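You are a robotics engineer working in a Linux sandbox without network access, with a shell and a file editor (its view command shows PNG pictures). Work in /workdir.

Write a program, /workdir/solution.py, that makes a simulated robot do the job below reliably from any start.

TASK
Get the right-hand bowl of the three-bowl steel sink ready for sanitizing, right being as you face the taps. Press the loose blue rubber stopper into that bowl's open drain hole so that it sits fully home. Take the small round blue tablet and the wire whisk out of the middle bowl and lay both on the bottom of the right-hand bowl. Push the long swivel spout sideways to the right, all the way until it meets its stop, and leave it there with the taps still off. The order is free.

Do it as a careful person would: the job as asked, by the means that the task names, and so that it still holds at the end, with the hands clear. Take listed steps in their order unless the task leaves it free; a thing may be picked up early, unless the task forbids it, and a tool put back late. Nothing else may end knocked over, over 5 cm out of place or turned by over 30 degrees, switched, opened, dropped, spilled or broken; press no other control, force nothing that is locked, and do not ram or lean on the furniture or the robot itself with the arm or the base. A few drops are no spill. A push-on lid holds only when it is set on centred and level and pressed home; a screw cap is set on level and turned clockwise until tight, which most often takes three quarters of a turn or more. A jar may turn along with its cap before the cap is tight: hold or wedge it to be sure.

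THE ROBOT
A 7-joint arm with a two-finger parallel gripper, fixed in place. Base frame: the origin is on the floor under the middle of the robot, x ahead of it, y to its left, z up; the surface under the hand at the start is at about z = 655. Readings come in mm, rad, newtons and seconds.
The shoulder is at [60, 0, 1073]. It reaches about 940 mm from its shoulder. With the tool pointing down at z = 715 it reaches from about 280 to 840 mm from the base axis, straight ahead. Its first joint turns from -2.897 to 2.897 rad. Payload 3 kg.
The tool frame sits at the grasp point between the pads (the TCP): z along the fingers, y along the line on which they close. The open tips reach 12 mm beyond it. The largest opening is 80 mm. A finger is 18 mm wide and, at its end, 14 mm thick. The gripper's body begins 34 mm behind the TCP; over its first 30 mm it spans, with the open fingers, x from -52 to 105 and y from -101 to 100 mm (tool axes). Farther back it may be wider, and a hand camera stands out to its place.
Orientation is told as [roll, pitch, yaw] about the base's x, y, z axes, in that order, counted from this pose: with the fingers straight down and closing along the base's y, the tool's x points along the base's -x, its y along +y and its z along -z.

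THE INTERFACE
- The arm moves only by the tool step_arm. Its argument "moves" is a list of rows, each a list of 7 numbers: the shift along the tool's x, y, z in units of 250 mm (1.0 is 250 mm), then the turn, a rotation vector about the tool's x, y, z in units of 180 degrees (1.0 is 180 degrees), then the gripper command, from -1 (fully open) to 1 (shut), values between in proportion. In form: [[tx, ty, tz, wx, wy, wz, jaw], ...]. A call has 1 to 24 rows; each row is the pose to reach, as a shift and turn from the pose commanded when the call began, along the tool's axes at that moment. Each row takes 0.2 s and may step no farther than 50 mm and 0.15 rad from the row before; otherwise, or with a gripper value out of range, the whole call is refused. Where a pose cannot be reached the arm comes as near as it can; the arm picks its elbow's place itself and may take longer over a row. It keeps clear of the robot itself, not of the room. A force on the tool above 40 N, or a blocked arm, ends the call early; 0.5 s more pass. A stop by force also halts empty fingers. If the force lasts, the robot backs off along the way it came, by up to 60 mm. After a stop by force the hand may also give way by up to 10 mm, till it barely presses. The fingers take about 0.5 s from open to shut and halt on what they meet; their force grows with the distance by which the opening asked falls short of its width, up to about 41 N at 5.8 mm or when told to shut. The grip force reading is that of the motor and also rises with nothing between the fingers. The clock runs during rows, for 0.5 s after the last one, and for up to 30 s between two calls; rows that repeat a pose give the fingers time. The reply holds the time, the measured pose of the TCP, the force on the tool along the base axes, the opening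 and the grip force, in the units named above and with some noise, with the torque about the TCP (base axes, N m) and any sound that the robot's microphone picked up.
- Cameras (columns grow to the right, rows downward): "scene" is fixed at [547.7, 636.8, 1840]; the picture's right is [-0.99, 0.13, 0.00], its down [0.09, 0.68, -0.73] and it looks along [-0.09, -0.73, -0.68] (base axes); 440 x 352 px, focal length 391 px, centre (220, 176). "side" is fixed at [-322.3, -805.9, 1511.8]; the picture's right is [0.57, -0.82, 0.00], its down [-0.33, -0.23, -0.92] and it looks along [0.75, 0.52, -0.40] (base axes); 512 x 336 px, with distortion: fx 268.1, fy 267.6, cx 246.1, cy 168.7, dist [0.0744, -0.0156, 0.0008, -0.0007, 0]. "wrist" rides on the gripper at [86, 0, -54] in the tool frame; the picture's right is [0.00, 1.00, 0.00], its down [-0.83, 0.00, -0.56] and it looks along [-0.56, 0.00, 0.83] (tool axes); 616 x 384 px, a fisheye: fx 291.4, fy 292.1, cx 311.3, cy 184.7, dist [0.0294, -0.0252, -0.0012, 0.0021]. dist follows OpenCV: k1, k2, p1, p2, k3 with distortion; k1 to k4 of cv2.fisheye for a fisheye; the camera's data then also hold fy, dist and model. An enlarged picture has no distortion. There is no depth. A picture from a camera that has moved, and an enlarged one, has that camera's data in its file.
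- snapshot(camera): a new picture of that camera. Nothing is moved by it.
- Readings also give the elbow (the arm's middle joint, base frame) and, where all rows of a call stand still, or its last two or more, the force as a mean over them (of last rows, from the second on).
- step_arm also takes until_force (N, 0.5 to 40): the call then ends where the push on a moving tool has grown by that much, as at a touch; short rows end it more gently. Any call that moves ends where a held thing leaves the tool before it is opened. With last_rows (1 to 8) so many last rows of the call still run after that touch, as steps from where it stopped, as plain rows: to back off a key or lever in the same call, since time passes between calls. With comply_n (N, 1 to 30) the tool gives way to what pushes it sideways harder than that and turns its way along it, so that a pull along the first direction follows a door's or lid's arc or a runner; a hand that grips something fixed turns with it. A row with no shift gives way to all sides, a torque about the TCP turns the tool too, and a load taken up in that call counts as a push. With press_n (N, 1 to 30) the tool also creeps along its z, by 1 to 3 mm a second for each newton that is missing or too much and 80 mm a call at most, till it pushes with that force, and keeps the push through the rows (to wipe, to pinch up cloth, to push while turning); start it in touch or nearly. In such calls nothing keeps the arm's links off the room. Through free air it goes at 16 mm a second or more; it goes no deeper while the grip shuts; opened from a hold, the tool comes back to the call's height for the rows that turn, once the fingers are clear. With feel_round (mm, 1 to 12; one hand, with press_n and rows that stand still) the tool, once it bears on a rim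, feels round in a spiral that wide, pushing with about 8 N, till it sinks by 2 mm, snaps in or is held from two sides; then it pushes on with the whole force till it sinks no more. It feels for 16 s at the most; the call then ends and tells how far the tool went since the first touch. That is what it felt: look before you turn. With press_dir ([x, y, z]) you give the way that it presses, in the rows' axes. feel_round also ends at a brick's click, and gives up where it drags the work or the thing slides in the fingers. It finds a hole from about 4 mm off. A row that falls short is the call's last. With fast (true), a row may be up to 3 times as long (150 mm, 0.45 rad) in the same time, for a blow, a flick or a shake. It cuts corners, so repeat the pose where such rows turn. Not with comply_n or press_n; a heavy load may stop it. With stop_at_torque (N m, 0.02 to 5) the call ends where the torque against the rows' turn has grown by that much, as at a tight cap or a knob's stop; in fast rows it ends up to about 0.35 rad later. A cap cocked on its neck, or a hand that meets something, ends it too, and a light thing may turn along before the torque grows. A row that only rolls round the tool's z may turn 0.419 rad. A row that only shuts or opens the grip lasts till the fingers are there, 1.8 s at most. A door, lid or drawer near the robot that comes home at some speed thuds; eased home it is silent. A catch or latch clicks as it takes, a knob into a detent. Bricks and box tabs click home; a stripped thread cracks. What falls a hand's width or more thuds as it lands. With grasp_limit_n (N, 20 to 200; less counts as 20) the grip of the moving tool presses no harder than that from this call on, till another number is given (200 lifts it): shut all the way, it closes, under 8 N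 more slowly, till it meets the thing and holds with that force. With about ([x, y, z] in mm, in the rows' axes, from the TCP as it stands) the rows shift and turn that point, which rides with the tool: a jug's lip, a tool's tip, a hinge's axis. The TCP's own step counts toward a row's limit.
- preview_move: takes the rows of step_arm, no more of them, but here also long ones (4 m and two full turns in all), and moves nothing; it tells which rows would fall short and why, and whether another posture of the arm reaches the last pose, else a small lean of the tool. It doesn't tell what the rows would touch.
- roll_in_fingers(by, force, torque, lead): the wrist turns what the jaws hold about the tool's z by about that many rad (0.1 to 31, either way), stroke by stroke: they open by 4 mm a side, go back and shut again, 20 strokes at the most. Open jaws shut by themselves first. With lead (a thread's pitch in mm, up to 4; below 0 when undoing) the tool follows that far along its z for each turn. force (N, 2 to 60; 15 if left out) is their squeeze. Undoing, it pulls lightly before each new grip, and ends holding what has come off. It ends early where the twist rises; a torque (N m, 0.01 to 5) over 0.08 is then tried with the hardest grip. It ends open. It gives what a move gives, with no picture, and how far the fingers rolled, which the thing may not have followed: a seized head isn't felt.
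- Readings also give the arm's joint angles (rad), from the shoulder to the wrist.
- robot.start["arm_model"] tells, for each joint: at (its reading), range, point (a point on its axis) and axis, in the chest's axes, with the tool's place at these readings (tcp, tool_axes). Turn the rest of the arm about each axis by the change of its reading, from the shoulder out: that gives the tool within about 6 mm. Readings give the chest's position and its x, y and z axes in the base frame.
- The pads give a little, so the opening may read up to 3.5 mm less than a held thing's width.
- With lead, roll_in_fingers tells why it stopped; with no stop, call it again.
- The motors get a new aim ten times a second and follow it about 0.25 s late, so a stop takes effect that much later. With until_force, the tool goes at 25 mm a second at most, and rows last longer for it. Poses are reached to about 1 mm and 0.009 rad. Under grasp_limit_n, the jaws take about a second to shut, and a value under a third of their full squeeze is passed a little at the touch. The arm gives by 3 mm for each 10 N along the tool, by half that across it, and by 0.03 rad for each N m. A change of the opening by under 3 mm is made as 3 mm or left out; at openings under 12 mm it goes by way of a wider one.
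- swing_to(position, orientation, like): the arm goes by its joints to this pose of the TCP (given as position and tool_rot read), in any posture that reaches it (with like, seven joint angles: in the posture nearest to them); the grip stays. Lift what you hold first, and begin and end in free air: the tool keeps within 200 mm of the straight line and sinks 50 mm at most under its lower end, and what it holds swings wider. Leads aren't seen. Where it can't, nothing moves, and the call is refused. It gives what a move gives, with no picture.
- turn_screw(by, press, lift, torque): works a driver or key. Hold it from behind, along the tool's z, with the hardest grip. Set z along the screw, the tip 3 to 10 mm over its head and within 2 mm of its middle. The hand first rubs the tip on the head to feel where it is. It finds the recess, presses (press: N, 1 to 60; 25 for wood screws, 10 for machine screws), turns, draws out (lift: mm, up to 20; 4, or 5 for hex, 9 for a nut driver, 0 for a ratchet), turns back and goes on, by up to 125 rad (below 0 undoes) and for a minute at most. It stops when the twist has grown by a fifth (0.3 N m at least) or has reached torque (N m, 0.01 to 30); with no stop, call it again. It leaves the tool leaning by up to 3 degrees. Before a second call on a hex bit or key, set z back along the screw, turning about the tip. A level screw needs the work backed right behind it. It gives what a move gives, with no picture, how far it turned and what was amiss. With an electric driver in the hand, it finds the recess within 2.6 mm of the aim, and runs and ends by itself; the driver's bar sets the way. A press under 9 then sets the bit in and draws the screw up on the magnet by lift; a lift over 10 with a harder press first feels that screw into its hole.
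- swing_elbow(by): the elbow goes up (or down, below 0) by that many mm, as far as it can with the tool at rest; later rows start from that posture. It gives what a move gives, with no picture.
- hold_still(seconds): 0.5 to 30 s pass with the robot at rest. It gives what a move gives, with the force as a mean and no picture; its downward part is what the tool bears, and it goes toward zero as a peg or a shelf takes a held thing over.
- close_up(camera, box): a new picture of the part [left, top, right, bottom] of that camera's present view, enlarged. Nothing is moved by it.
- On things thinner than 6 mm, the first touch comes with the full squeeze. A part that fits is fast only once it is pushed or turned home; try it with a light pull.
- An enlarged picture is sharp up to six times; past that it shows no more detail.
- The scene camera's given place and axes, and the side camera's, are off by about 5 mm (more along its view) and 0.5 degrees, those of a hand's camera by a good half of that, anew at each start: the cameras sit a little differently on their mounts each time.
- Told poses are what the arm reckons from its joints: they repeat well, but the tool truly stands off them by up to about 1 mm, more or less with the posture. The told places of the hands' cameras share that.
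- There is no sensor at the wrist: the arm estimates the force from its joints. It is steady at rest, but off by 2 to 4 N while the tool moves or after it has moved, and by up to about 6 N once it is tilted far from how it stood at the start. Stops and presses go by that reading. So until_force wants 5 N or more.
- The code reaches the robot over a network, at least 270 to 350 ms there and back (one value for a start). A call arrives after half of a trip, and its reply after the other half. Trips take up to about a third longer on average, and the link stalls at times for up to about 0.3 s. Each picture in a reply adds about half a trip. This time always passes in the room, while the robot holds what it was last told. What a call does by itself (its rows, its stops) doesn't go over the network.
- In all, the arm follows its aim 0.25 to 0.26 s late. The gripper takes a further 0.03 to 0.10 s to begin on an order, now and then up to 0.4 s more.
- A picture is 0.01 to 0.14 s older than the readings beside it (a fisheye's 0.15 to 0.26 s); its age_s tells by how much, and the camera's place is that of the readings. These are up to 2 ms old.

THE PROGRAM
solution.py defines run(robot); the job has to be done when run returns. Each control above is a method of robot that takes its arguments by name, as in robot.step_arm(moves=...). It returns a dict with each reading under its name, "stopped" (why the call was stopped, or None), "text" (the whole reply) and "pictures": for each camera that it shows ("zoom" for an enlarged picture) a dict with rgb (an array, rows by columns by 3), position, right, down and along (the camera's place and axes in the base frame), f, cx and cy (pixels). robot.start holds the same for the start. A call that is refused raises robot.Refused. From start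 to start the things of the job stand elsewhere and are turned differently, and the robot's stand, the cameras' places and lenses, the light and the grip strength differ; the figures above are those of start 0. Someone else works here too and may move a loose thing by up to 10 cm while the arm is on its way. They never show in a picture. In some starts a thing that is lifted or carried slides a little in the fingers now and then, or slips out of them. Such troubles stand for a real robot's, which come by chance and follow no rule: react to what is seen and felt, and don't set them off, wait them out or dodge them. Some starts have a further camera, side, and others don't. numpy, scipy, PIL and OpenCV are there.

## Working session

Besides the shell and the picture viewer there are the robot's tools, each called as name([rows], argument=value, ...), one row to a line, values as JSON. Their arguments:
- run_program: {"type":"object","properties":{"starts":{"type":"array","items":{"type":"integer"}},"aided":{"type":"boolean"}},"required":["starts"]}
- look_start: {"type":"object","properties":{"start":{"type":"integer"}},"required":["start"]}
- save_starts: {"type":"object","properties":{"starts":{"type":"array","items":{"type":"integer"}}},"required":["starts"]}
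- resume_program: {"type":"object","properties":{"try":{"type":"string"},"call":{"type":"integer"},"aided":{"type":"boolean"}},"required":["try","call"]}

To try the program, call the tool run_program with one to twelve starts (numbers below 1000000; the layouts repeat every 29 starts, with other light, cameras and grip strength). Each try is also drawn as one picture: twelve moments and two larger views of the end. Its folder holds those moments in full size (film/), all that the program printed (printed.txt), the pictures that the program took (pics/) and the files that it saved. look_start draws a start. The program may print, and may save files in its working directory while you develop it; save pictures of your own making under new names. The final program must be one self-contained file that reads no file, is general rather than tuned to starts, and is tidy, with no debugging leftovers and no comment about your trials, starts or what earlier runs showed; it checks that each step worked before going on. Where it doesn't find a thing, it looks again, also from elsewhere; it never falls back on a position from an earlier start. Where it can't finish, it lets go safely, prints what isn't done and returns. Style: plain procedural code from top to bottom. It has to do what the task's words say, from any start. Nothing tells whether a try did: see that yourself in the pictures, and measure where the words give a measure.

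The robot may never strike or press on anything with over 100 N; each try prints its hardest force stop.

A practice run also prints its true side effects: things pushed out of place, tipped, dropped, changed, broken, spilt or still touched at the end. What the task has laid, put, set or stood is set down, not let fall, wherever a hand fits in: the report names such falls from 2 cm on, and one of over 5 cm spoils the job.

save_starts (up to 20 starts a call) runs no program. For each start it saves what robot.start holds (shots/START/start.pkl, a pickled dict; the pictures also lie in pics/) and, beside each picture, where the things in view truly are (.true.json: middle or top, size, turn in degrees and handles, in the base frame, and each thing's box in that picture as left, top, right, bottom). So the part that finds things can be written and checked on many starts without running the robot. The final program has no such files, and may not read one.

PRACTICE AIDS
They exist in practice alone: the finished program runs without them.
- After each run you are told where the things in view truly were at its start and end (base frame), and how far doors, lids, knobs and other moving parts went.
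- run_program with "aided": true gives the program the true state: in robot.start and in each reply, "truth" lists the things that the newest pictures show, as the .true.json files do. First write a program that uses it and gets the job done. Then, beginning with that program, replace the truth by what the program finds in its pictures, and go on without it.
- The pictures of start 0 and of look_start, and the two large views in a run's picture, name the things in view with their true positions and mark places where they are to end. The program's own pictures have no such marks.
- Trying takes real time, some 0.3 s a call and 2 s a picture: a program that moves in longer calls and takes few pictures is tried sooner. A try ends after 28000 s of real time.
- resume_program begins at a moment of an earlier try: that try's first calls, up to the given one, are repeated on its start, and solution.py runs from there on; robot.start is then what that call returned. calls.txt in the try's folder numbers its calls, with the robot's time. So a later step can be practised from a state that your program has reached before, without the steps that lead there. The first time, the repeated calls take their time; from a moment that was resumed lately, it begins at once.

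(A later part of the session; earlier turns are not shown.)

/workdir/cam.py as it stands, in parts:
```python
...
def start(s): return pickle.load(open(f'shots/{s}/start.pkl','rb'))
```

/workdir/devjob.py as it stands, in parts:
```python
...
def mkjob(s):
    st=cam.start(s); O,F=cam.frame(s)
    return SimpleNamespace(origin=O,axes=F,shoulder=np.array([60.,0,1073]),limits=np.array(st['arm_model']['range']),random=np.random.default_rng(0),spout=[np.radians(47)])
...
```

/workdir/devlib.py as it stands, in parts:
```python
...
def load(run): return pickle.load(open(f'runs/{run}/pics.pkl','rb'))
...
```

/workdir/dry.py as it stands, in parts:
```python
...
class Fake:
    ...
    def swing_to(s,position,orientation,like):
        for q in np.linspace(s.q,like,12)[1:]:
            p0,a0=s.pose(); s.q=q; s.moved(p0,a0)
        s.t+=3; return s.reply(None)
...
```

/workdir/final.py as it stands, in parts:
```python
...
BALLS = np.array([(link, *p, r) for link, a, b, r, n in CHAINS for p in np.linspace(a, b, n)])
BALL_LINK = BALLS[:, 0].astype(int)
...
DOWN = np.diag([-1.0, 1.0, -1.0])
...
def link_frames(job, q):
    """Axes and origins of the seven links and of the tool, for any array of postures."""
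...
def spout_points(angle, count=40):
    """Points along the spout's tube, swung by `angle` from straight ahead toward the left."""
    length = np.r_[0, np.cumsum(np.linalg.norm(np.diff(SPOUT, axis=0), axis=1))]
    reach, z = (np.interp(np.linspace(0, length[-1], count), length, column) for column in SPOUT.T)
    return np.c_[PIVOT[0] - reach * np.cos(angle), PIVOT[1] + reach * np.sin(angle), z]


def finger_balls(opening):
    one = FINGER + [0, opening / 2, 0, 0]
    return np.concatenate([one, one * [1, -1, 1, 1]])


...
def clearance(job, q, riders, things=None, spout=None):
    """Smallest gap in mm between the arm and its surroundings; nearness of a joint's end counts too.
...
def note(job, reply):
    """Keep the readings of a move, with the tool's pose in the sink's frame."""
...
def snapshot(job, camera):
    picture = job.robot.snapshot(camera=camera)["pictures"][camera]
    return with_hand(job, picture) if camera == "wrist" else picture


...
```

resume_program(try="027_start188", call=87)

```text
start 188: the program ran to its end; ended at 222 s after 1 calls; force stops 0; side effects: none; picture: runs/029_start188/film.png
truly, at the start (base frame, mm): sink stopper middle [389.0, -679.0, 681.0], turned -116.0 degrees; sanitize sink drain top [506.0, -512.0, 639.0], turned -90.0 degrees; sanitizer tablet middle [346.0, -91.0, 660.0], turned -21.0 degrees; sanitize sink top [506.0, -512.0, 655.0], turned -90.0 degrees; whisk middle [552.0, 78.0, 682.0], turned 172.0 degrees; sink spout middle [622.0, 62.0, 1142.0], turned to -45.0 degrees (shut -52.0, open 52.0)
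truly, at the end (base frame, mm): sink stopper middle [506.0, -513.0, 665.0], turned -26.0 degrees; sanitize sink drain top [506.0, -512.0, 639.0], turned -90.0 degrees; sanitizer tablet middle [609.0, -473.0, 660.0], turned -124.0 degrees; sanitize sink top [506.0, -512.0, 655.0], turned -90.0 degrees; whisk middle [552.0, 78.0, 682.0], turned 172.0 degrees; sink spout middle [622.0, 62.0, 1142.0], turned to -45.0 degrees (shut -52.0, open 52.0); hot tap middle [738.0, 58.0, 1057.0], turned to 0.0 degrees (shut 0.0, open 90.0); cold tap middle [738.0, -183.0, 1057.0], turned to 0.0 degrees (shut 0.0, open 90.0); sink stopper middle [506.0, -50.0, 665.0], turned -70.0 degrees
truly, parts that move: sink spout turns from -52 (shut) to 52 (open) degrees: -45 at the start, -45 to -45 on the way, -45 at the end; cold tap turns from 0 (shut) to 90 (open) degrees: 0 at the start, 0 to 0 on the way, 0 at the end; hot tap turns from 0 (shut) to 90 (open) degrees: 0 at the start, 0 to 0 on the way, 0 at the end; presoak button slides from 0 (shut) to 4 (open) mm: -0 at the start, -0 to -0 on the way, -0 at the end
time: 220.9
position: [510.2, -18.7, 1019.6]
tool_rot: [-0.002, -0.358, 1.41]
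ft_force: [-0.7, 1.6, -2.6]
wrist_torque: [0.06, -0.13, -0.01]
opening: 79.7
grasp_force: 0.0
joint angles: [-2.063, 0.611, 1.946, 2.484, -0.269, 0.883, -1.297]
elbow: [53.9, -174.0, 1349.1]
chest position: [-0.1, -0.2, 1072.9]
chest axes: [[1.0, 0.0, 0.0], [0.0, 1.0, 0.0], [0.0, 0.0, 1.0]]
```

resume_program(try="027_start188", call=97)

```text
start 188: the program ran to its end; ended at 253 s after 1 calls; force stops 0; side effects: none; picture: runs/030_start188/film.png
truly, at the start (base frame, mm): sink stopper middle [389.0, -679.0, 681.0], turned -116.0 degrees; sanitize sink drain top [506.0, -512.0, 639.0], turned -90.0 degrees; sanitizer tablet middle [346.0, -91.0, 660.0], turned -21.0 degrees; sanitize sink top [506.0, -512.0, 655.0], turned -90.0 degrees; whisk middle [552.0, 78.0, 682.0], turned 172.0 degrees; sink spout middle [622.0, 62.0, 1142.0], turned to -45.0 degrees (shut -52.0, open 52.0)
truly, at the end (base frame, mm): sink stopper middle [506.0, -513.0, 665.0], turned -26.0 degrees; sanitize sink drain top [506.0, -512.0, 639.0], turned -90.0 degrees; sanitizer tablet middle [609.0, -473.0, 660.0], turned -124.0 degrees; sanitize sink top [506.0, -512.0, 655.0], turned -90.0 degrees; whisk middle [537.0, 7.0, 682.0], turned 156.0 degrees; sink spout middle [622.0, 62.0, 1142.0], turned to -45.0 degrees (shut -52.0, open 52.0); cold tap middle [738.0, -183.0, 1057.0], turned to 0.0 degrees (shut 0.0, open 90.0); hot tap middle [738.0, 58.0, 1057.0], turned to 0.0 degrees (shut 0.0, open 90.0); sink stopper middle [506.0, -50.0, 665.0], turned -70.0 degrees
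truly, parts that move: sink spout turns from -52 (shut) to 52 (open) degrees: -45 at the start, -45 to -45 on the way, -45 at the end; hot tap turns from 0 (shut) to 90 (open) degrees: 0 at the start, 0 to 0 on the way, 0 at the end; cold tap turns from 0 (shut) to 90 (open) degrees: 0 at the start, 0 to 0 on the way, 0 at the end
time: 252.1
position: [513.5, -66.2, 1093.3]
tool_rot: [0.035, 0.361, 0.026]
ft_force: [-1.6, 0.3, -2.5]
wrist_torque: [0.06, -0.15, -0.01]
opening: 0.0
grasp_force: 34.0
joint angles: [-0.895, -0.08, 0.74, 2.035, 0.021, 1.527, -0.192]
elbow: [124.9, 7.0, 1393.1]
chest position: [-0.1, -0.2, 1072.9]
chest axes: [[1.0, 0.0, 0.0], [0.0, 1.0, 0.0], [0.0, 0.0, 1.0]]
```

```bash
cd /workdir && cat runs/030_start188/calls.txt | tail -5; cat runs/030_start188/printed.txt; cat runs/027_start188/printed.txt; head -5 runs/027_start188/calls.txt
```

```text
94 243.7 s step_arm
95 247.3 s step_arm
96 250.7 s swing_to
97 252.1 s swing_to
98 252.4 s snapshot
time: 252.1
position: [513.5, -66.2, 1093.3]
tool_rot: [0.035, 0.361, 0.026]
ft_force: [-1.6, 0.3, -2.5]
wrist_torque: [0.06, -0.15, -0.01]
opening: 0.0
grasp_force: 34.0
joint angles: [-0.895, -0.08, 0.74, 2.035, 0.021, 1.527, -0.192]
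elbow: [124.9, 7.0, 1393.1]
chest position: [-0.1, -0.2, 1072.9]
chest axes: [[1.0, 0.0, 0.0], [0.0, 1.0, 0.0], [0.0, 0.0, 1.0]]
Setback: the tablet has moved
Setback: a swing fell short (the arm was blocked (hand on something outside); the commanded pose is now the measured one)
Setback: met something beside the spout
Setback: met something beside the spout
Setback: met something beside the spout
Setback: met something beside the spout
Setback: met something beside the spout
Setback: met something beside the spout
Setback: met something beside the spout
Setback: met something beside the spout
Not done: the spout at its right-hand stop
1 5.0 s swing_to
2 6.4 s step_arm
3 6.7 s close_up
4 7.3 s snapshot
5 10.2 s swing_to
```

resume_program(try="027_start188", call=96)

```text
start 188: the program ran to its end; ended at 251 s after 1 calls; force stops 0; side effects: none; picture: runs/031_start188/film.png
truly, at the start (base frame, mm): sink stopper middle [389.0, -679.0, 681.0], turned -116.0 degrees; sanitize sink drain top [506.0, -512.0, 639.0], turned -90.0 degrees; sanitizer tablet middle [346.0, -91.0, 660.0], turned -21.0 degrees; sanitize sink top [506.0, -512.0, 655.0], turned -90.0 degrees; whisk middle [552.0, 78.0, 682.0], turned 172.0 degrees; sink spout middle [622.0, 62.0, 1142.0], turned to -45.0 degrees (shut -52.0, open 52.0)
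truly, at the end (base frame, mm): sink stopper middle [506.0, -513.0, 665.0], turned -26.0 degrees; sanitize sink drain top [506.0, -512.0, 639.0], turned -90.0 degrees; sanitizer tablet middle [609.0, -473.0, 660.0], turned -124.0 degrees; sanitize sink top [506.0, -512.0, 655.0], turned -90.0 degrees; whisk middle [537.0, 7.0, 682.0], turned 156.0 degrees; sink spout middle [622.0, 62.0, 1142.0], turned to -45.0 degrees (shut -52.0, open 52.0); cold tap middle [738.0, -183.0, 1057.0], turned to 0.0 degrees (shut 0.0, open 90.0); hot tap middle [738.0, 58.0, 1057.0], turned to 0.0 degrees (shut 0.0, open 90.0); sink stopper middle [506.0, -50.0, 665.0], turned -70.0 degrees
truly, parts that move: sink spout turns from -52 (shut) to 52 (open) degrees: -45 at the start, -45 to -45 on the way, -45 at the end; hot tap turns from 0 (shut) to 90 (open) degrees: 0 at the start, 0 to 0 on the way, 0 at the end; cold tap turns from 0 (shut) to 90 (open) degrees: 0 at the start, 0 to 0 on the way, 0 at the end
time: 250.7
position: [517.6, -70.4, 1089.1]
tool_rot: [0.044, 0.367, -0.014]
ft_force: [-2.1, 1.1, -0.4]
wrist_torque: [-0.01, -0.26, 0.02]
opening: 0.0
grasp_force: 34.0
joint angles: [-0.902, -0.051, 0.74, 2.019, 0.023, 1.529, -0.154]
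elbow: [130.9, -1.0, 1392.1]
chest position: [-0.1, -0.2, 1072.9]
chest axes: [[1.0, 0.0, -0.0001], [0.0, 1.0, 0.0], [0.0001, 0.0, 1.0]]
```

resume_program(try="027_start188", call=110)

```text
start 188: the program ran to its end; ended at 287 s after 1 calls; force stops 0; side effects: whisk is still touched; picture: runs/032_start188/film.png
truly, at the start (base frame, mm): sink stopper middle [389.0, -679.0, 681.0], turned -116.0 degrees; sanitize sink drain top [506.0, -512.0, 639.0], turned -90.0 degrees; sanitizer tablet middle [346.0, -91.0, 660.0], turned -21.0 degrees; sanitize sink top [506.0, -512.0, 655.0], turned -90.0 degrees; whisk middle [552.0, 78.0, 682.0], turned 172.0 degrees; sink spout middle [622.0, 62.0, 1142.0], turned to -45.0 degrees (shut -52.0, open 52.0)
truly, at the end (base frame, mm): sink stopper middle [506.0, -513.0, 665.0], turned -26.0 degrees; sanitize sink drain top [506.0, -512.0, 639.0], turned -90.0 degrees; sanitizer tablet middle [609.0, -473.0, 660.0], turned -124.0 degrees; sanitize sink top [506.0, -512.0, 655.0], turned -90.0 degrees; whisk middle [462.0, -594.0, 1008.0], turned -25.0 degrees; sink spout middle [622.0, 62.0, 1142.0], turned to -45.0 degrees (shut -52.0, open 52.0)
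truly, parts that move: sink spout turns from -52 (shut) to 52 (open) degrees: -45 at the start, -45 to -45 on the way, -45 at the end; cold tap turns from 0 (shut) to 90 (open) degrees: 0 at the start, 0 to 0 on the way, 0 at the end; hot tap turns from 0 (shut) to 90 (open) degrees: 0 at the start, 0 to 0 on the way, 0 at the end
time: 286.2
position: [412.7, -574.4, 1000.2]
tool_rot: [0.0, -0.005, -0.428]
ft_force: [-0.7, -0.4, -2.9]
wrist_torque: [0.26, -0.03, 0.03]
opening: 19.2
grasp_force: 45.2
joint angles: [-0.991, 0.443, -0.035, 1.641, 0.019, 1.052, -0.606]
elbow: [172.9, -177.0, 1323.1]
chest position: [-0.1, -0.2, 1072.9]
chest axes: [[1.0, -0.0001, 0.0], [0.0001, 1.0, 0.0], [0.0, 0.0, 1.0]]
```

```bash
cd /workdir && python3 -c "
from PIL import Image
fs=['runs/027_start188/film/07_187s.png','runs/027_start188/film/08_236s.png','runs/027_start188/film/09_283s.png','runs/027_start188/film/10_351s.png']
ims=[Image.open(f).crop((100,120,400,400)).resize((600,560),Image.LANCZOS) for f in fs]
W=Image.new('RGB',(1200,1120))
for i,m in enumerate(ims): W.paste(m,((i%2)*600,(i//2)*560))
W.save('v/s188.png')"; cat runs/032_start188/calls.txt | tail -18 | tr '\n' ';'
```

```text
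94 243.7 s step_arm;95 247.3 s step_arm;96 251.2 s swing_to;97 252.1 s swing_to;98 253.9 s step_arm;99 254.2 s close_up;100 259.3 s swing_to;101 262.2 s swing_to;102 265.4 s step_arm;103 265.8 s close_up;104 268.8 s step_arm;105 272.0 s step_arm;106 273.6 s step_arm;107 277.4 s step_arm;108 281.0 s step_arm;109 283.6 s swing_to;110 286.2 s swing_to;111 286.5 s snapshot;
```

View /workdir/v/s188.png

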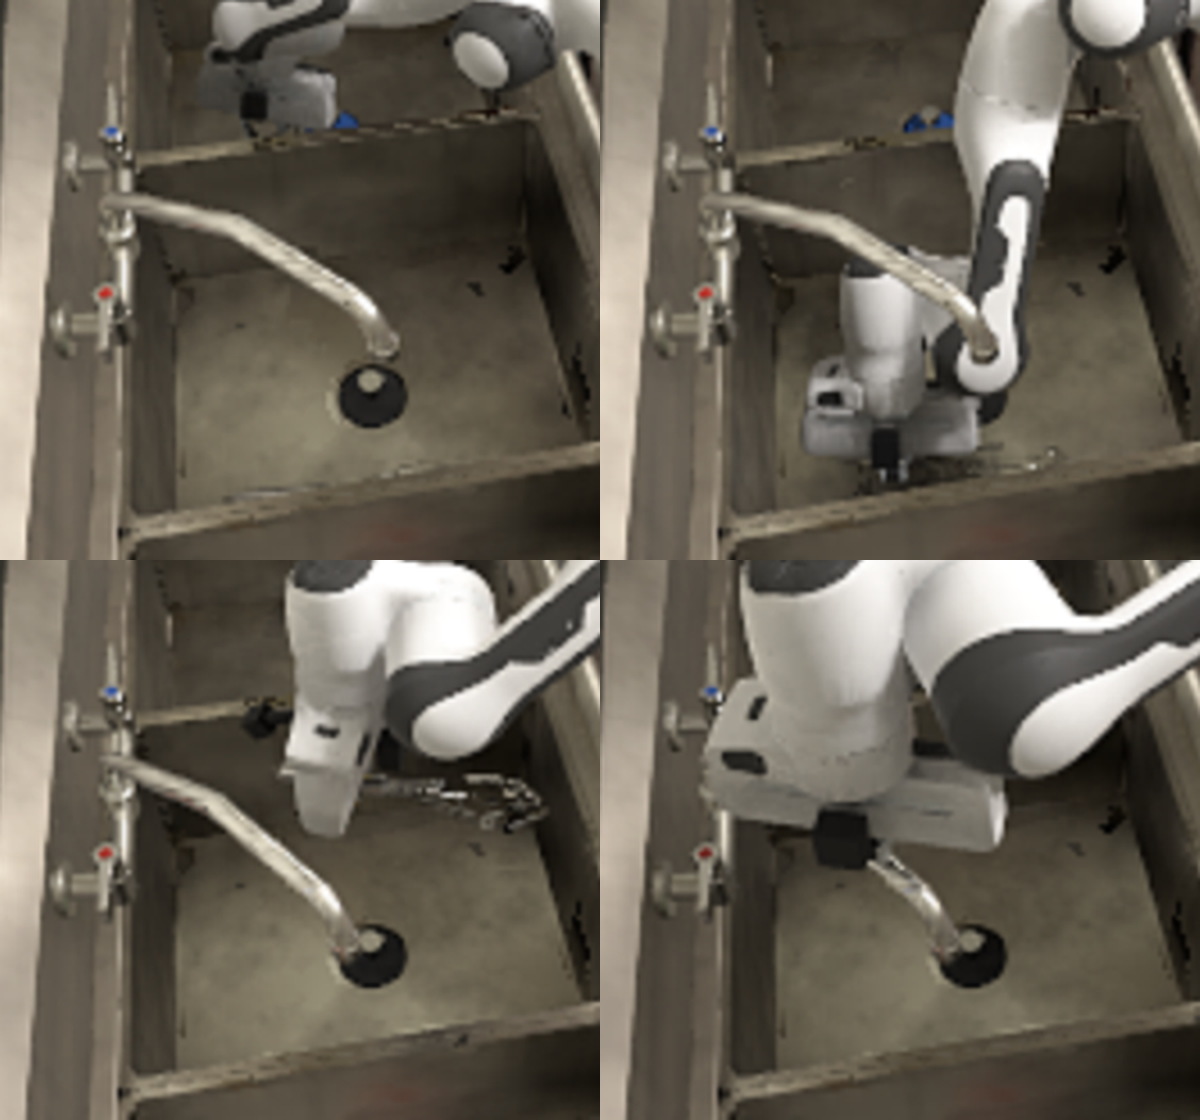

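resume_program(try="027_start188", call=95)

```text
start 188: the program ran to its end; ended at 248 s after 1 calls; force stops 0; side effects: none; picture: runs/033_start188/film.png
truly, at the start (base frame, mm): sink stopper middle [389.0, -679.0, 681.0], turned -116.0 degrees; sanitize sink drain top [506.0, -512.0, 639.0], turned -90.0 degrees; sanitizer tablet middle [346.0, -91.0, 660.0], turned -21.0 degrees; sanitize sink top [506.0, -512.0, 655.0], turned -90.0 degrees; whisk middle [552.0, 78.0, 682.0], turned 172.0 degrees; sink spout middle [622.0, 62.0, 1142.0], turned to -45.0 degrees (shut -52.0, open 52.0)
truly, at the end (base frame, mm): sink stopper middle [506.0, -513.0, 665.0], turned -26.0 degrees; sanitize sink drain top [506.0, -512.0, 639.0], turned -90.0 degrees; sanitizer tablet middle [609.0, -473.0, 660.0], turned -124.0 degrees; sanitize sink top [506.0, -512.0, 655.0], turned -90.0 degrees; whisk middle [537.0, 7.0, 682.0], turned 156.0 degrees; sink spout middle [622.0, 62.0, 1142.0], turned to -45.0 degrees (shut -52.0, open 52.0); hot tap middle [738.0, 58.0, 1057.0], turned to 0.0 degrees (shut 0.0, open 90.0); cold tap middle [738.0, -183.0, 1057.0], turned to 0.0 degrees (shut 0.0, open 90.0); sink stopper middle [506.0, -50.0, 665.0], turned -70.0 degrees
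truly, parts that move: sink spout turns from -52 (shut) to 52 (open) degrees: -45 at the start, -45 to -45 on the way, -45 at the end; hot tap turns from 0 (shut) to 90 (open) degrees: 0 at the start, 0 to 0 on the way, 0 at the end; cold tap turns from 0 (shut) to 90 (open) degrees: 0 at the start, 0 to 0 on the way, 0 at the end
time: 247.3
position: [542.6, -31.2, 1010.9]
tool_rot: [-0.007, -0.426, 1.405]
ft_force: [1.9, 0.8, -2.2]
wrist_torque: [0.08, 0.14, 0.09]
opening: 0.0
grasp_force: 34.0
joint angles: [-1.913, 0.567, 1.772, 2.395, -0.173, 0.85, -1.405]
elbow: [83.9, -174.0, 1348.1]
joints allow a turn about the tool's z of: [3.84, -2.793]
chest position: [-0.2, -0.2, 1072.9]
chest axes: [[1.0, 0.0, 0.0001], [0.0, 1.0, 0.0], [-0.0001, 0.0, 1.0]]
```

```bash
cd /workdir && cat dry.py | head -80; cat devjob.py
```

```text
"""Kinematic dry run of the whole program, with truth in place of vision."""
import sys,time,pickle,os,io,contextlib,copy
os.environ['OMP_NUM_THREADS']='1'; os.environ['OPENBLAS_NUM_THREADS']='1'
exec(open('final.py').read())
import cam
from devjob import mkjob,things
from multiprocessing import Pool
np.set_printoptions(suppress=True,legacy='1.25')
class Refused(Exception): pass
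class Fake:
    Refused=Refused
    def __init__(s,stand,P,T,W,a,shift=(0,0)):
        s.j=mkjob(stand); s.j.origin=s.j.origin-s.j.axes@np.array([*shift,0.]); st=dict(cam.start(stand)); s.q=np.array(st['joint angles'],float); s.open=80.; s.t=0
        s.w=dict(plug=SimpleNamespace(centre=P.copy(),angle=0.,foot=BOTTOM),tablet=SimpleNamespace(centre=T.copy(),angle=0.),whisk=SimpleNamespace(centre=W.copy(),angle=a))
        s.spout=np.radians(47); s.held=None; s.start={**st,**s.reply(None)}; s.worst=99; s.events=[]
    def pose(s):
        f,p=link_frames(s.j,s.q); return p[7],f[7]
    def reply(s,stopped):
        p,a=s.pose()
        return {'joint angles':s.q.tolist(),'position':(s.j.axes@p+s.j.origin).tolist(),'tool_rot':Rotation.from_matrix(s.j.axes@a@DOWN).as_euler('xyz').tolist(),'opening':s.open,'stopped':stopped,'ft_force':[0,0,0],'time':round(s.t)}
    def moved(s,p0,a0):
        p,a=s.pose(); tip=p+TIP*a[:,2]; s.j.spout=[s.spout]
        L=s.j.limits; s.j.limits=L+[-9,9]; c=clearance(s.j,s.q,finger_balls(s.open),spout=np.c_[spout_points(s.spout),np.full(40,10.)]); s.j.limits=L
        if c<s.worst: s.worst=c; s.where=(round(s.t),p.round().astype(int).tolist())
        if s.held:
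            t=s.w[s.held]; R=a@a0.T; z=s.hz; c=p+R@(np.array([*t.centre,z])-p0); t.centre=c[:2]; s.hz=c[2]
            if s.held=='whisk': d=R@s.hd; s.hd=d; t.angle=np.arctan2(d[1],d[0])
        elif tip[2]>=735: s.rolling=False
        else:
            for k,(t,r) in [(k,x) for k in (-1,1) for x in ((s.w['tablet'],13),(s.w['plug'],43))]:
                f=tip+k*(s.open/2+7)*a[:,1]; f=f-9*np.tanh(20*a[2,0])*a[:,0]
                if s.open>70 and f[2]<BOTTOM+11 and np.linalg.norm(f[:2]-t.centre)<r:
                    if abs(p[2]-p0[2])<.3: t.centre=t.centre+(p-p0)[:2]
                    elif p[2]<p0[2] and s.guard: return True
            t=s.w['whisk']
            if s.open>70:
                top=t.centre+98*heading(t.angle)
                for k in (-1,1):
                    f=tip+k*(s.open/2+7)*a[:,1]; f=f-9*np.tanh(20*a[2,0])*a[:,0]
                    if 698<f[2]<BOTTOM+54 and p[2]<p0[2]-.3 and s.guard and np.linalg.norm(f[:2]-top)<14 and s.fine: s.rolling=True; return True
                if getattr(s,'rolling',0) and abs(p[2]-p0[2])<.3:
                    t.centre=t.centre+0.37*(p-p0)[:2]
                    B=whisk_balls(t); e=B[:,:2]-MIDDLE; d=np.linalg.norm(e,axis=1)-B[:,3]-14; i=np.argmin(d)
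                    if d[i]<0: t.centre=t.centre-d[i]*e[i]/np.linalg.norm(e[i])
            if s.open<5 and abs(p[2]-p0[2])<.3:
                B=whisk_balls(t); d=np.linalg.norm(B[:,:3]-tip,axis=1)-B[:,3]; i=np.argmin(d)
                if d[i]<12: t.centre=t.centre+(p-p0)[:2]
        ang=np.arctan2(tip[1]-PIVOT[1],PIVOT[0]-tip[0])
        if s.open>70 and 1150<tip[2]<1215:
            x=(spout_points(s.spout)[22:36]-p)@a; i=np.argmin(np.abs(x[:,0]))
            if abs(x[i,0])<12 and -30<x[i,2]<10 and 30<abs(x[i,1])<45: s.spout-=(abs(x[i,1])-30)/300
        if 1150<tip[2]<1190 and s.open<5 and 0<ang-s.spout<0.09 and np.linalg.norm(tip[:2]-PIVOT)<330:
            s.spout=max(ang-0.09,SPOUT_TRAVEL[1]); return ang-0.09<SPOUT_TRAVEL[1]
    def step_arm(s,moves,**kw):
        P,A=s.pose(); s.guard='until_force' in kw; s.fine=kw.get('until_force')==6; stopped=None; prev=np.zeros(7)
        for r in np.array(moves):
            if np.linalg.norm(r[:3]-prev[:3])*250>50 or np.linalg.norm(r[3:6]-prev[3:6])*np.pi>0.15: raise Refused('row too long')
            prev=r; p0,a0=s.pose(); s.t+=.2
            s.q=np.clip(solve_joints(s.j,s.q,P+A@r[:3]*250,A@Rotation.from_rotvec(r[3:6]*np.pi).as_matrix(),4)[0],*s.j.limits.T)
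            if s.moved(p0,a0): stopped='force'; break
        want=(1-r[6])*40; p,a=s.pose()
        if s.held and want>s.open+5:
            if s.held=='plug': s.w['plug'].foot=GRATE if np.linalg.norm(s.w['plug'].centre)<6 else BOTTOM
            s.held=None
        elif not s.held and want<1 and s.open>30 and p[2]<730:
            for n,t in s.w.items():
                d=np.linalg.norm((whisk_balls(t)[:,:2] if n=='whisk' else t.centre[None])-p[:2],axis=1).min()
                if d<18: s.held=n; s.hz=BOTTOM+10; s.hd=np.array([*heading(t.angle),0])
        s.open=(53. if s.held=='whisk' and (p[:2]-s.w['whisk'].centre)@heading(s.w['whisk'].angle)>50 else 20.) if s.held else want; s.t+=1
        return s.reply(stopped)
    def swing_to(s,position,orientation,like):
        for q in np.linspace(s.q,like,12)[1:]:
            p0,a0=s.pose(); s.q=q; s.moved(p0,a0)
        s.t+=3; return s.reply(None)
def place_sink(job,pictures): job.origin,job.axes=job.robot.j.origin,job.robot.j.axes; return True
def fit_sink(job,picture,bowl): job.sightings.append(0); return True
def enlarge(job,centre,half): return None
def snapshot(job,camera): return None
def find_spout(job,picture): return job.robot.spout
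def find(job,picture,bowl,name):
import numpy as np, cam
from types import SimpleNamespace
def mkjob(s):
    st=cam.start(s); O,F=cam.frame(s)
    return SimpleNamespace(origin=O,axes=F,shoulder=np.array([60.,0,1073]),limits=np.array(st['arm_model']['range']),random=np.random.default_rng(0),spout=[np.radians(47)])
def things(s):
    O,F=cam.frame(s); t=cam.truth(s); f=lambda p:((np.array(p)-O)@F)
    a=np.radians(t['whisk']['yaw'])-np.arctan2(F[1,0],F[0,0])
    return f(t['sink stopper']['centre'])[:2],f(t['sanitizer tablet']['centre'])[:2],f(t['whisk']['centre'])[:2],a
```

```bash
cd /workdir && cat > sw1.py <<'E'
exec(open('final.py').read())
from devjob import mkjob
np.set_printoptions(suppress=True,precision=2,linewidth=150)
job=mkjob(14)
print(job.origin,job.axes)
a=np.array([-1.913, 0.567, 1.772, 2.395, -0.173, 0.85, -1.405]); b=np.array([-0.895, -0.08, 0.74, 2.035, 0.021, 1.527, -0.192])
tube=np.c_[spout_points(np.radians(47),60),np.full(60,10.)]
for t in np.linspace(0,1,11):
    q=a+t*(b-a); f,p=link_frames(job,q)
    body=p[BALL_LINK]+(f[BALL_LINK]@BALLS[:,1:4,None])[...,0]
    d=np.linalg.norm(body[:,None]-tube[None,:,:3],axis=-1)-BALLS[:,4:5]-10
    i,j=np.unravel_index(np.argmin(d),d.shape)
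    print(round(t,1),p[7].round(),'clear',clearance(job,q,finger_balls(0)).round(1),'spout gap',d.min().round(1),'ball',BALLS[i],'tube',j)
E
python3 sw1.py
```

```text
[ 506. -512.    0.] [[ 1. -0.  0.]
 [ 0.  1.  0.]
 [ 0.  0.  1.]]
0.0 [  36.  480. 1010.] clear 58.1 spout gap 70.1 ball [  7.   0. -73. -90.  30.] tube 18
0.1 [ 31. 478. 987.] clear 69.1 spout gap 81.1 ball [  7.   0. -73. -90.  30.] tube 15
0.2 [ 26. 473. 971.] clear 73.3 spout gap 88.7 ball [ 6. 52. 52. 82. 29.] tube 14
0.3 [ 21. 467. 962.] clear 74.8 spout gap 98.1 ball [  5.  88. -20.   0.  46.] tube 22
0.4 [ 17. 459. 960.] clear 74.8 spout gap 86.7 ball [ 4.  0. 82.  0. 52.] tube 37
0.5 [ 14. 452. 966.] clear 64.5 spout gap 76.5 ball [ 4.  0. 82.  0. 52.] tube 36
0.6 [ 13. 446. 979.] clear 56.8 spout gap 68.8 ball [ 4.  0. 82.  0. 52.] tube 36
0.7 [ 13. 442. 999.] clear 53.6 spout gap 65.6 ball [ 4.  0. 82.  0. 52.] tube 36
0.8 [  12.  440. 1026.] clear 57.6 spout gap 69.4 ball [ 4.  0. 82.  0. 52.] tube 37
0.9 [  11.  441. 1057.] clear 55.5 spout gap 67.4 ball [  7.   0.  73. -90.  30.] tube 33
1.0 [   8.  446. 1093.] clear 44.7 spout gap 56.4 ball [  7.   0.  73. -90.  30.] tube 35
```

```bash
cd /workdir && cat > solution.py <<'E'
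def run(robot):
    r = robot.swing_to(position=[517.6, -70.4, 1079.1], orientation=[0.044, 0.367, -0.014], like=[-0.902, -0.051, 0.74, 2.019, 0.023, 1.529, -0.154])
    print(r["text"])
    robot.snapshot(camera="scene")
E
```

```text
(no output)
```

resume_program(try="027_start188", call=95)

```text
start 188: the program ran to its end; ended at 251 s after 2 calls; force stops 0; side effects: none; picture: runs/034_start188/film.png
truly, at the start (base frame, mm): sink stopper middle [389.0, -679.0, 681.0], turned -116.0 degrees; sanitize sink drain top [506.0, -512.0, 639.0], turned -90.0 degrees; sanitizer tablet middle [346.0, -91.0, 660.0], turned -21.0 degrees; sanitize sink top [506.0, -512.0, 655.0], turned -90.0 degrees; whisk middle [552.0, 78.0, 682.0], turned 172.0 degrees; sink spout middle [622.0, 62.0, 1142.0], turned to -45.0 degrees (shut -52.0, open 52.0)
truly, at the end (base frame, mm): sink stopper middle [506.0, -513.0, 665.0], turned -26.0 degrees; sanitize sink drain top [506.0, -512.0, 639.0], turned -90.0 degrees; sanitizer tablet middle [609.0, -473.0, 660.0], turned -124.0 degrees; sanitize sink top [506.0, -512.0, 655.0], turned -90.0 degrees; whisk middle [537.0, 7.0, 682.0], turned 156.0 degrees; sink spout middle [622.0, 62.0, 1142.0], turned to -45.0 degrees (shut -52.0, open 52.0); cold tap middle [738.0, -183.0, 1057.0], turned to 0.0 degrees (shut 0.0, open 90.0); hot tap middle [738.0, 58.0, 1057.0], turned to 0.0 degrees (shut 0.0, open 90.0); sink stopper middle [506.0, -50.0, 665.0], turned -70.0 degrees
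truly, parts that move: sink spout turns from -52 (shut) to 52 (open) degrees: -45 at the start, -45 to -45 on the way, -45 at the end; hot tap turns from 0 (shut) to 90 (open) degrees: 0 at the start, 0 to 0 on the way, 0 at the end; cold tap turns from 0 (shut) to 90 (open) degrees: 0 at the start, 0 to 0 on the way, 0 at the end
time: 250.1
position: [517.8, -70.1, 1079.2]
tool_rot: [0.042, 0.368, -0.012]
ft_force: [-0.5, 1.7, -1.6]
wrist_torque: [-0.13, -0.19, 0.0]
opening: 0.0
grasp_force: 33.5
joint angles: [-1.009, -0.045, 0.848, 2.035, 0.019, 1.506, -0.152]
elbow: [133.9, -1.0, 1390.9]
chest position: [-0.1, -0.2, 1072.9]
chest axes: [[1.0, 0.0, 0.0], [0.0, 1.0, 0.0], [0.0, 0.0, 1.0]]
```

```bash
cd /workdir && cat > solution.py <<'E'
def run(robot):
    print(robot.start["text"])
    robot.close_up(camera="wrist", box=[220, 220, 400, 380])
E
```

```text
(no output)
```

resume_program(try="027_start193", call=104)

```text
start 193: the program ran to its end; ended at 300 s after 1 calls; force stops 0; side effects: sanitizer tablet is still touched; picture: runs/035_start193/film.png
truly, at the start (base frame, mm): sink stopper middle [311.0, -416.0, 681.0], turned 147.0 degrees; sanitize sink drain top [506.0, -512.0, 639.0], turned -90.0 degrees; sanitizer tablet middle [417.0, -204.0, 660.0], turned 57.0 degrees; sanitize sink top [506.0, -512.0, 655.0], turned -90.0 degrees; whisk middle [584.0, 25.0, 682.0], turned -90.0 degrees; sink spout middle [622.0, 62.0, 1142.0], turned to -45.0 degrees (shut -52.0, open 52.0)
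truly, at the end (base frame, mm): sink stopper middle [506.0, -511.0, 665.0], turned 39.0 degrees; sanitize sink drain top [506.0, -512.0, 639.0], turned -90.0 degrees; sanitizer tablet middle [363.0, -207.0, 661.0], turned 11.0 degrees; sanitize sink top [506.0, -512.0, 655.0], turned -90.0 degrees; whisk middle [584.0, 25.0, 682.0], turned -90.0 degrees; sink spout middle [622.0, 62.0, 1142.0], turned to -45.0 degrees (shut -52.0, open 52.0); sink stopper middle [506.0, -50.0, 665.0], turned -70.0 degrees
truly, parts that move: sink spout turns from -52 (shut) to 52 (open) degrees: -45 at the start, -45 to -45 on the way, -45 at the end; cold tap turns from 0 (shut) to 90 (open) degrees: 0 at the start, 0 to 0 on the way, 0 at the end; hot tap turns from 0 (shut) to 90 (open) degrees: 0 at the start, 0 to 0 on the way, 0 at the end; presoak button slides from 0 (shut) to 4 (open) mm: -0 at the start, -0 to -0 on the way, -0 at the end
time: 299.6
position: [366.3, -202.2, 670.9]
tool_rot: [-0.002, 0.719, 0.958]
ft_force: [-2.3, -0.8, -1.8]
mean force: [-2.19, -0.91, -2.06]
wrist_torque: [0.06, -0.17, 0.18]
opening: 21.7
grasp_force: 22.4
joint angles: [-0.346, 0.693, -0.042, 2.396, -1.271, 0.707, -0.087]
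elbow: [308.1, -93.0, 1264.1]
joints allow a turn about the tool's z of: [3.84, -3.491]
chest position: [-0.1, 0.0, 1073.0]
chest axes: [[1.0, 0.0, 0.0], [0.0, 1.0, 0.0], [0.0, 0.0, 1.0]]
```

resume_program(try="027_start193", call=107)

```text
start 193: the program ran to its end; ended at 311 s after 1 calls; force stops 0; side effects: sanitizer tablet is still touched; picture: runs/036_start193/film.png
truly, at the start (base frame, mm): sink stopper middle [311.0, -416.0, 681.0], turned 147.0 degrees; sanitize sink drain top [506.0, -512.0, 639.0], turned -90.0 degrees; sanitizer tablet middle [417.0, -204.0, 660.0], turned 57.0 degrees; sanitize sink top [506.0, -512.0, 655.0], turned -90.0 degrees; whisk middle [584.0, 25.0, 682.0], turned -90.0 degrees; sink spout middle [622.0, 62.0, 1142.0], turned to -45.0 degrees (shut -52.0, open 52.0)
truly, at the end (base frame, mm): sink stopper middle [506.0, -511.0, 665.0], turned 39.0 degrees; sanitize sink drain top [506.0, -512.0, 639.0], turned -90.0 degrees; sanitizer tablet middle [484.0, -304.0, 1040.0], turned -36.0 degrees; sanitize sink top [506.0, -512.0, 655.0], turned -90.0 degrees; whisk middle [584.0, 25.0, 682.0], turned -90.0 degrees; sink spout middle [622.0, 62.0, 1142.0], turned to -45.0 degrees (shut -52.0, open 52.0); cold tap middle [738.0, -183.0, 1057.0], turned to 0.0 degrees (shut 0.0, open 90.0); hot tap middle [738.0, 58.0, 1057.0], turned to 0.0 degrees (shut 0.0, open 90.0)
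truly, parts that move: sink spout turns from -52 (shut) to 52 (open) degrees: -45 at the start, -45 to -45 on the way, -45 at the end; cold tap turns from 0 (shut) to 90 (open) degrees: 0 at the start, 0 to 0 on the way, 0 at the end; hot tap turns from 0 (shut) to 90 (open) degrees: 0 at the start, 0 to 0 on the way, 0 at the end
time: 310.5
position: [487.5, -304.2, 1054.0]
tool_rot: [0.047, 0.592, 0.183]
ft_force: [-2.5, 1.3, -1.7]
wrist_torque: [-0.07, -0.24, 0.19]
opening: 21.3
grasp_force: 21.4
joint angles: [-0.541, 0.248, 0.054, 1.768, -0.326, 1.635, -0.59]
elbow: [197.0, -77.1, 1359.0]
chest position: [-0.1, 0.0, 1073.0]
chest axes: [[1.0, 0.0, 0.0], [0.0, 1.0, 0.0], [0.0, 0.0, 1.0]]
```

```bash
cd /workdir && cat > solution.py <<'E'
import numpy as np
def run(robot):
    A=dict(position=[542.6,-31.2,1010.9],orientation=[-0.007,-0.426,1.405],like=[-1.913,0.567,1.772,2.395,-0.173,0.85,-1.405])
    t=robot.start['time']; rng=np.random.default_rng(1)
    for i in range(22):
        d=rng.normal(0,3,3) if i else np.zeros(3)
        B=dict(position=(np.array([517.6,-70.4,1089.1])+d).tolist(),orientation=[0.044,0.367,-0.014],like=[-0.902,-0.051,0.74,2.019,0.023,1.529,-0.154])
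        out=[]
        for g in (B,A):
            r=robot.swing_to(**g); out.append((round(r['time']-t,1),round(float(np.abs(np.array(r['joint angles'])-g['like']).max()),2),(r['stopped'] or '')[:20])); t=r['time']
            if r['stopped']: print(r['text'])
        print(d.round(),out)
E
```

```text
(no output)
```

resume_program(try="027_start188", call=95)

```text
start 188: the program crashed; ended at 333 s after 31 calls; force stops 0; side effects: none; picture: runs/037_start188/film.png
truly, at the start (base frame, mm): sink stopper middle [389.0, -679.0, 681.0], turned -116.0 degrees; sanitize sink drain top [506.0, -512.0, 639.0], turned -90.0 degrees; sanitizer tablet middle [346.0, -91.0, 660.0], turned -21.0 degrees; sanitize sink top [506.0, -512.0, 655.0], turned -90.0 degrees; whisk middle [552.0, 78.0, 682.0], turned 172.0 degrees; sink spout middle [622.0, 62.0, 1142.0], turned to -45.0 degrees (shut -52.0, open 52.0)
truly, at the end (base frame, mm): sink stopper middle [506.0, -513.0, 665.0], turned -26.0 degrees; sanitize sink drain top [506.0, -512.0, 639.0], turned -90.0 degrees; sanitizer tablet middle [609.0, -473.0, 660.0], turned -124.0 degrees; sanitize sink top [506.0, -512.0, 655.0], turned -90.0 degrees; whisk middle [537.0, 7.0, 682.0], turned 156.0 degrees; sink spout middle [627.0, 66.0, 1142.0], turned to -47.2 degrees (shut -52.0, open 52.0); hot tap middle [738.0, 58.0, 1057.0], turned to 0.0 degrees (shut 0.0, open 90.0); cold tap middle [738.0, -183.0, 1057.0], turned to 0.0 degrees (shut 0.0, open 90.0); sink stopper middle [506.0, -50.0, 665.0], turned -70.0 degrees
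truly, parts that move: sink spout turns from -52 (shut) to 52 (open) degrees: -45 at the start, -47.2 to -45 on the way, -47.2 at the end; hot tap turns from 0 (shut) to 90 (open) degrees: 0 at the start, 0 to 0 on the way, 0 at the end; cold tap turns from 0 (shut) to 90 (open) degrees: 0 at the start, 0 to 0 on the way, 0 at the end
[0. 0. 0.] [(2.8, 0.09, ''), (2.7, 0.05, '')]
[1. 2. 1.] [(2.7, 0.1, ''), (2.8, 0.05, '')]
[-4.  3.  1.] [(2.7, 0.05, ''), (3.0, 0.05, '')]
[-2.  2.  1.] [(3.1, 0.05, ''), (2.8, 0.04, '')]
[1. 0. 2.] [(2.8, 0.13, ''), (2.6, 0.05, '')]
[-2. -0. -1.] [(3.0, 0.09, ''), (2.8, 0.05, '')]
[ 2.  0. -1.] [(2.8, 0.1, ''), (2.6, 0.05, '')]
[-2. -1.  0.] [(2.9, 0.08, ''), (3.0, 0.06, '')]
[-1.  4.  3.] [(2.9, 0.08, ''), (2.8, 0.04, '')]
[-8. -6. -1.] [(2.8, 0.06, ''), (3.3, 0.05, '')]
[-1.  1.  1.] [(2.8, 0.11, ''), (2.6, 0.04, '')]
[ 6. -3. -1.] [(2.8, 0.07, ''), (2.7, 0.04, '')]
[6. 2. 2.] [(2.8, 0.11, ''), (2.7, 0.04, '')]
[-2. -5.  1.] [(3.8, 0.05, ''), (2.7, 0.05, '')]
[ 0. -4. -2.] [(3.1, 0.12, ''), (2.7, 0.04, '')]
Traceback (most recent call last):
  File "solution.py", line 10, in run
    r=robot.swing_to(**g); out.append((round(r['time']-t,1),round(float(np.abs(np.array(r['joint angles'])-g['like']).max()),2),(r['stopped'] or '')[:20])); t=r['time']
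Refused: it found no way there; nothing moved
```

```bash
cd /workdir && cat final.py > solution.py && cat >> solution.py <<'E'

def run(robot):
    job=SimpleNamespace(origin=np.zeros(3),axes=np.eye(3),shoulder=np.array([60.,0,1073]),reply=None)
    a=np.array([-1.913,0.567,1.772,2.395,-0.173,0.85,-1.405]); b=np.array([-0.902,-0.051,0.74,2.019,0.023,1.529,-0.154])
    note(job,robot.start); t=robot.start['time']; rng=np.random.default_rng(1)
    for i in range(30):
        out=[]
        for q in ((a+b)/2,b,(a+b)/2,a):
            q=q+rng.normal(0,0.004,7); f,p=link_frames(job,q); q0=job.q
            r=note(job,robot.swing_to(position=p[7].tolist(),orientation=Rotation.from_matrix(f[7]@DOWN).as_euler('xyz').tolist(),like=q.tolist()))
            z=link_frames(job,np.linspace(q0,job.q,20))[1][:,7,2]
            out.append(f"{r['time']-t:.1f}s sag {min(z[0],z[-1])-z.min():.0f} off {np.abs(job.q-q).max():.2f} {(r['stopped'] or '')[:20]}"); t=r['time']
        print('|'.join(out))
E
```

```text
(no output)
```

resume_program(try="027_start188", call=95)

```text
start 188: the program ran to its end; ended at 476 s after 120 calls; force stops 0; side effects: none; picture: runs/038_start188/film.png
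truly, at the start (base frame, mm): sink stopper middle [389.0, -679.0, 681.0], turned -116.0 degrees; sanitize sink drain top [506.0, -512.0, 639.0], turned -90.0 degrees; sanitizer tablet middle [346.0, -91.0, 660.0], turned -21.0 degrees; sanitize sink top [506.0, -512.0, 655.0], turned -90.0 degrees; whisk middle [552.0, 78.0, 682.0], turned 172.0 degrees; sink spout middle [622.0, 62.0, 1142.0], turned to -45.0 degrees (shut -52.0, open 52.0)
truly, at the end (base frame, mm): sink stopper middle [506.0, -513.0, 665.0], turned -26.0 degrees; sanitize sink drain top [506.0, -512.0, 639.0], turned -90.0 degrees; sanitizer tablet middle [609.0, -473.0, 660.0], turned -124.0 degrees; sanitize sink top [506.0, -512.0, 655.0], turned -90.0 degrees; whisk middle [537.0, 7.0, 682.0], turned 156.0 degrees; sink spout middle [622.0, 62.0, 1142.0], turned to -45.0 degrees (shut -52.0, open 52.0); hot tap middle [738.0, 58.0, 1057.0], turned to 0.0 degrees (shut 0.0, open 90.0); cold tap middle [738.0, -183.0, 1057.0], turned to 0.0 degrees (shut 0.0, open 90.0); sink stopper middle [506.0, -50.0, 665.0], turned -70.0 degrees
truly, parts that move: sink spout turns from -52 (shut) to 52 (open) degrees: -45 at the start, -45 to -45 on the way, -45 at the end; hot tap turns from 0 (shut) to 90 (open) degrees: 0 at the start, 0 to 0 on the way, 0 at the end; cold tap turns from 0 (shut) to 90 (open) degrees: 0 at the start, 0 to 0 on the way, 0 at the end
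.9s sag 0 off 0.04 |1.9s sag 9 off 0.05 
1.9s sag 7 off 0.01 |1.9s sag 0 off 0.04 |1.9s sag 0 off 0.04 |2.0s sag 10 off 0.05 
1.8s sag 7 off 0.01 |1.9s sag 0 off 0.12 |1.9s sag 0 off 0.05 |1.9s sag 11 off 0.05 
1.8s sag 7 off 0.02 |1.9s sag 0 off 0.01 |1.9s sag 0 off 0.04 |1.9s sag 10 off 0.04 
1.8s sag 8 off 0.01 |2.0s sag 0 off 0.12 |1.9s sag 0 off 0.04 |1.9s sag 10 off 0.05 
1.8s sag 7 off 0.01 |2.0s sag 0 off 0.00 |1.9s sag 0 off 0.04 |1.9s sag 9 off 0.05 
1.8s sag 7 off 0.01 |2.0s sag 0 off 0.06 |1.9s sag 0 off 0.04 |1.9s sag 9 off 0.05 
1.9s sag 8 off 0.01 |1.9s sag 0 off 0.05 |1.9s sag 0 off 0.04 |2.0s sag 10 off 0.05 
1.8s sag 6 off 0.01 |2.0s sag 0 off 0.10 |1.8s sag 0 off 0.04 |1.9s sag 10 off 0.04 
1.8s sag 7 off 0.02 |2.0s sag 0 off 0.10 |1.8s sag 0 off 0.04 |2.0s sag 11 off 0.04 
1.8s sag 7 off 0.01 |2.0s sag 0 off 0.06 |1.8s sag 0 off 0.05 |2.0s sag 10 off 0.05 
1.8s sag 6 off 0.01 |1.9s sag 0 off 0.01 |1.9s sag 0 off 0.04 |1.9s sag 11 off 0.04 
1.9s sag 6 off 0.02 |1.9s sag 0 off 0.12 |1.9s sag 0 off 0.04 |2.0s sag 11 off 0.04 
1.8s sag 7 off 0.01 |1.9s sag 0 off 0.06 |1.9s sag 0 off 0.05 |1.9s sag 9 off 0.05 
1.9s sag 8 off 0.01 |1.9s sag 0 off 0.07 |1.9s sag 0 off 0.04 |1.9s sag 10 off 0.05 
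1.8s sag 6 off 0.02 |1.9s sag 0 off 0.07 |2.0s sag 0 off 0.04 |1.9s sag 11 off 0.05 
1.8s sag 7 off 0.00 |2.0s sag 0 off 0.12 |1.9s sag 0 off 0.04 |1.9s sag 10 off 0.06 
1.8s sag 8 off 0.01 |2.0s sag 0 off 0.03 |1.8s sag 0 off 0.04 |1.9s sag 9 off 0.04 
1.8s sag 5 off 0.01 |2.0s sag 0 off 0.11 |1.9s sag 0 off 0.04 |1.9s sag 10 off 0.05 
1.8s sag 7 off 0.00 |2.1s sag 0 off 0.08 |1.9s sag 0 off 0.05 |1.9s sag 10 off 0.04 
1.8s sag 7 off 0.00 |2.0s sag 0 off 0.07 |1.9s sag 0 off 0.04 |1.9s sag 11 off 0.05 
1.9s sag 6 off 0.01 |1.9s sag 0 off 0.06 |1.9s sag 0 off 0.04 |1.9s sag 10 off 0.05 
2.0s sag 7 off 0.00 |1.9s sag 0 off 0.11 |1.9s sag 0 off 0.05 |2.0s sag 9 off 0.05 
1.8s sag 7 off 0.01 |2.1s sag 0 off 0.05 |1.9s sag 0 off 0.05 |1.9s sag 12 off 0.05 
1.9s sag 8 off 0.01 |1.9s sag 0 off 0.05 |1.9s sag 0 off 0.04 |1.9s sag 11 off 0.04 
1.8s sag 7 off 0.02 |2.0s sag 0 off 0.01 |1.9s sag 0 off 0.04 |2.0s sag 9 off 0.04 
1.8s sag 6 off 0.00 |2.1s sag 0 off 0.07 |1.9s sag 0 off 0.04 |1.9s sag 11 off 0.05 
1.8s sag 7 off 0.01 |1.9s sag 0 off 0.06 |1.9s sag 0 off 0.04 |1.9s sag 10 off 0.04 
1.9s sag 6 off 0.02 |1.9s sag 0 off 0.12 |1.9s sag 0 off 0.04 |1.9s sag 10 off 0.04 
1.8s sag 7 off 0.01 |2.0s sag 0 off 0.11 |1.9s sag 0 off 0.04 |1.9s sag 10 off 0.05
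```

```bash
cd /workdir && python3 - <<'E'
import glob,re
import numpy as np
P=[]
for f in sorted(glob.glob('runs/0[12]*/log.txt')):
    L=open(f).read().split('\n'); way=None
    for l in L:
        m=re.match(r'\s+way \[(.*?)\]',l)
        if m: way=[float(x) for x in m.group(1).split()]
        if l.startswith("  take ['tablet']") and way and len(way)==2: P.append(round(way[1],2))
print(len(P),sorted(P))
E
python3 -c "
import json;d=json.load(open('shots/0/pics/000_wrist.true.json')) if __import__('os').path.exists('shots/0/pics/000_wrist.true.json') else None;print(d)" | cut -c1-700; ls shots/0 pics | head; cat src/x_force.py src/x_lim.py
```

```text
32 [-0.56, -0.54, -0.51, -0.46, -0.44, -0.41, -0.37, -0.33, -0.3, -0.28, -0.27, -0.26, -0.13, -0.09, 0.0, -0.0, 0.0, -0.0, 0.0, 0.07, 0.08, 0.08, 0.09, 0.1, 0.1, 0.2, 0.4, 0.51, 0.87, 0.87, 0.87, 0.89]
{'time_s': 0.0, 'things': [{'name': 'sink stopper', 'centre': [630.0, -342.0, 681.0], 'size': [82.0, 82.0, 52.0], 'yaw': -168.0, 'tilt': 0, 'foot_top_z': [655.0, 707.0], 'box': [300, 139, 326, 163]}, {'name': 'sanitize sink drain', 'top': [556.0, -462.0, 639.0], 'size': [90.0, 90.0], 'yaw': -90.0}, {'name': 'sanitizer tablet', 'centre': [441.0, -86.0, 660.0], 'size': [23.0, 23.0, 11.0], 'yaw': -74.0, 'tilt': 0, 'foot_top_z': [655.0, 666.0], 'box': [397, 90, 406, 99]}, {'name': 'sanitize sink', 'top': [556.0, -462.0, 655.0], 'size': [398.0, 450.0], 'yaw': -90.0}, {'name': 'whisk', 'centre': [709.0, 3.0, 682.0], 'size': [289.0, 56.0, 53.0], 'yaw': 89.0, 'tilt': 0, 'foot_top_z': [655.0, 708.0],
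pics:

shots/0:
pics
start.pkl

def experiments(job):
    search(job,'plug',[RIGHT])
    keep_trying(job,lambda job: lay(job,'tablet'),3)
    raise StopIteration
seat_plug=experiments

LIM=[[-2.86234, 2.86234], [-1.72788, 1.72788], [-2.86234, 2.86234], [0.10472, 3.03687], [-2.86234, 2.86234], [-0.57596, 3.12414], [-3.64774, 2.07694]]
```

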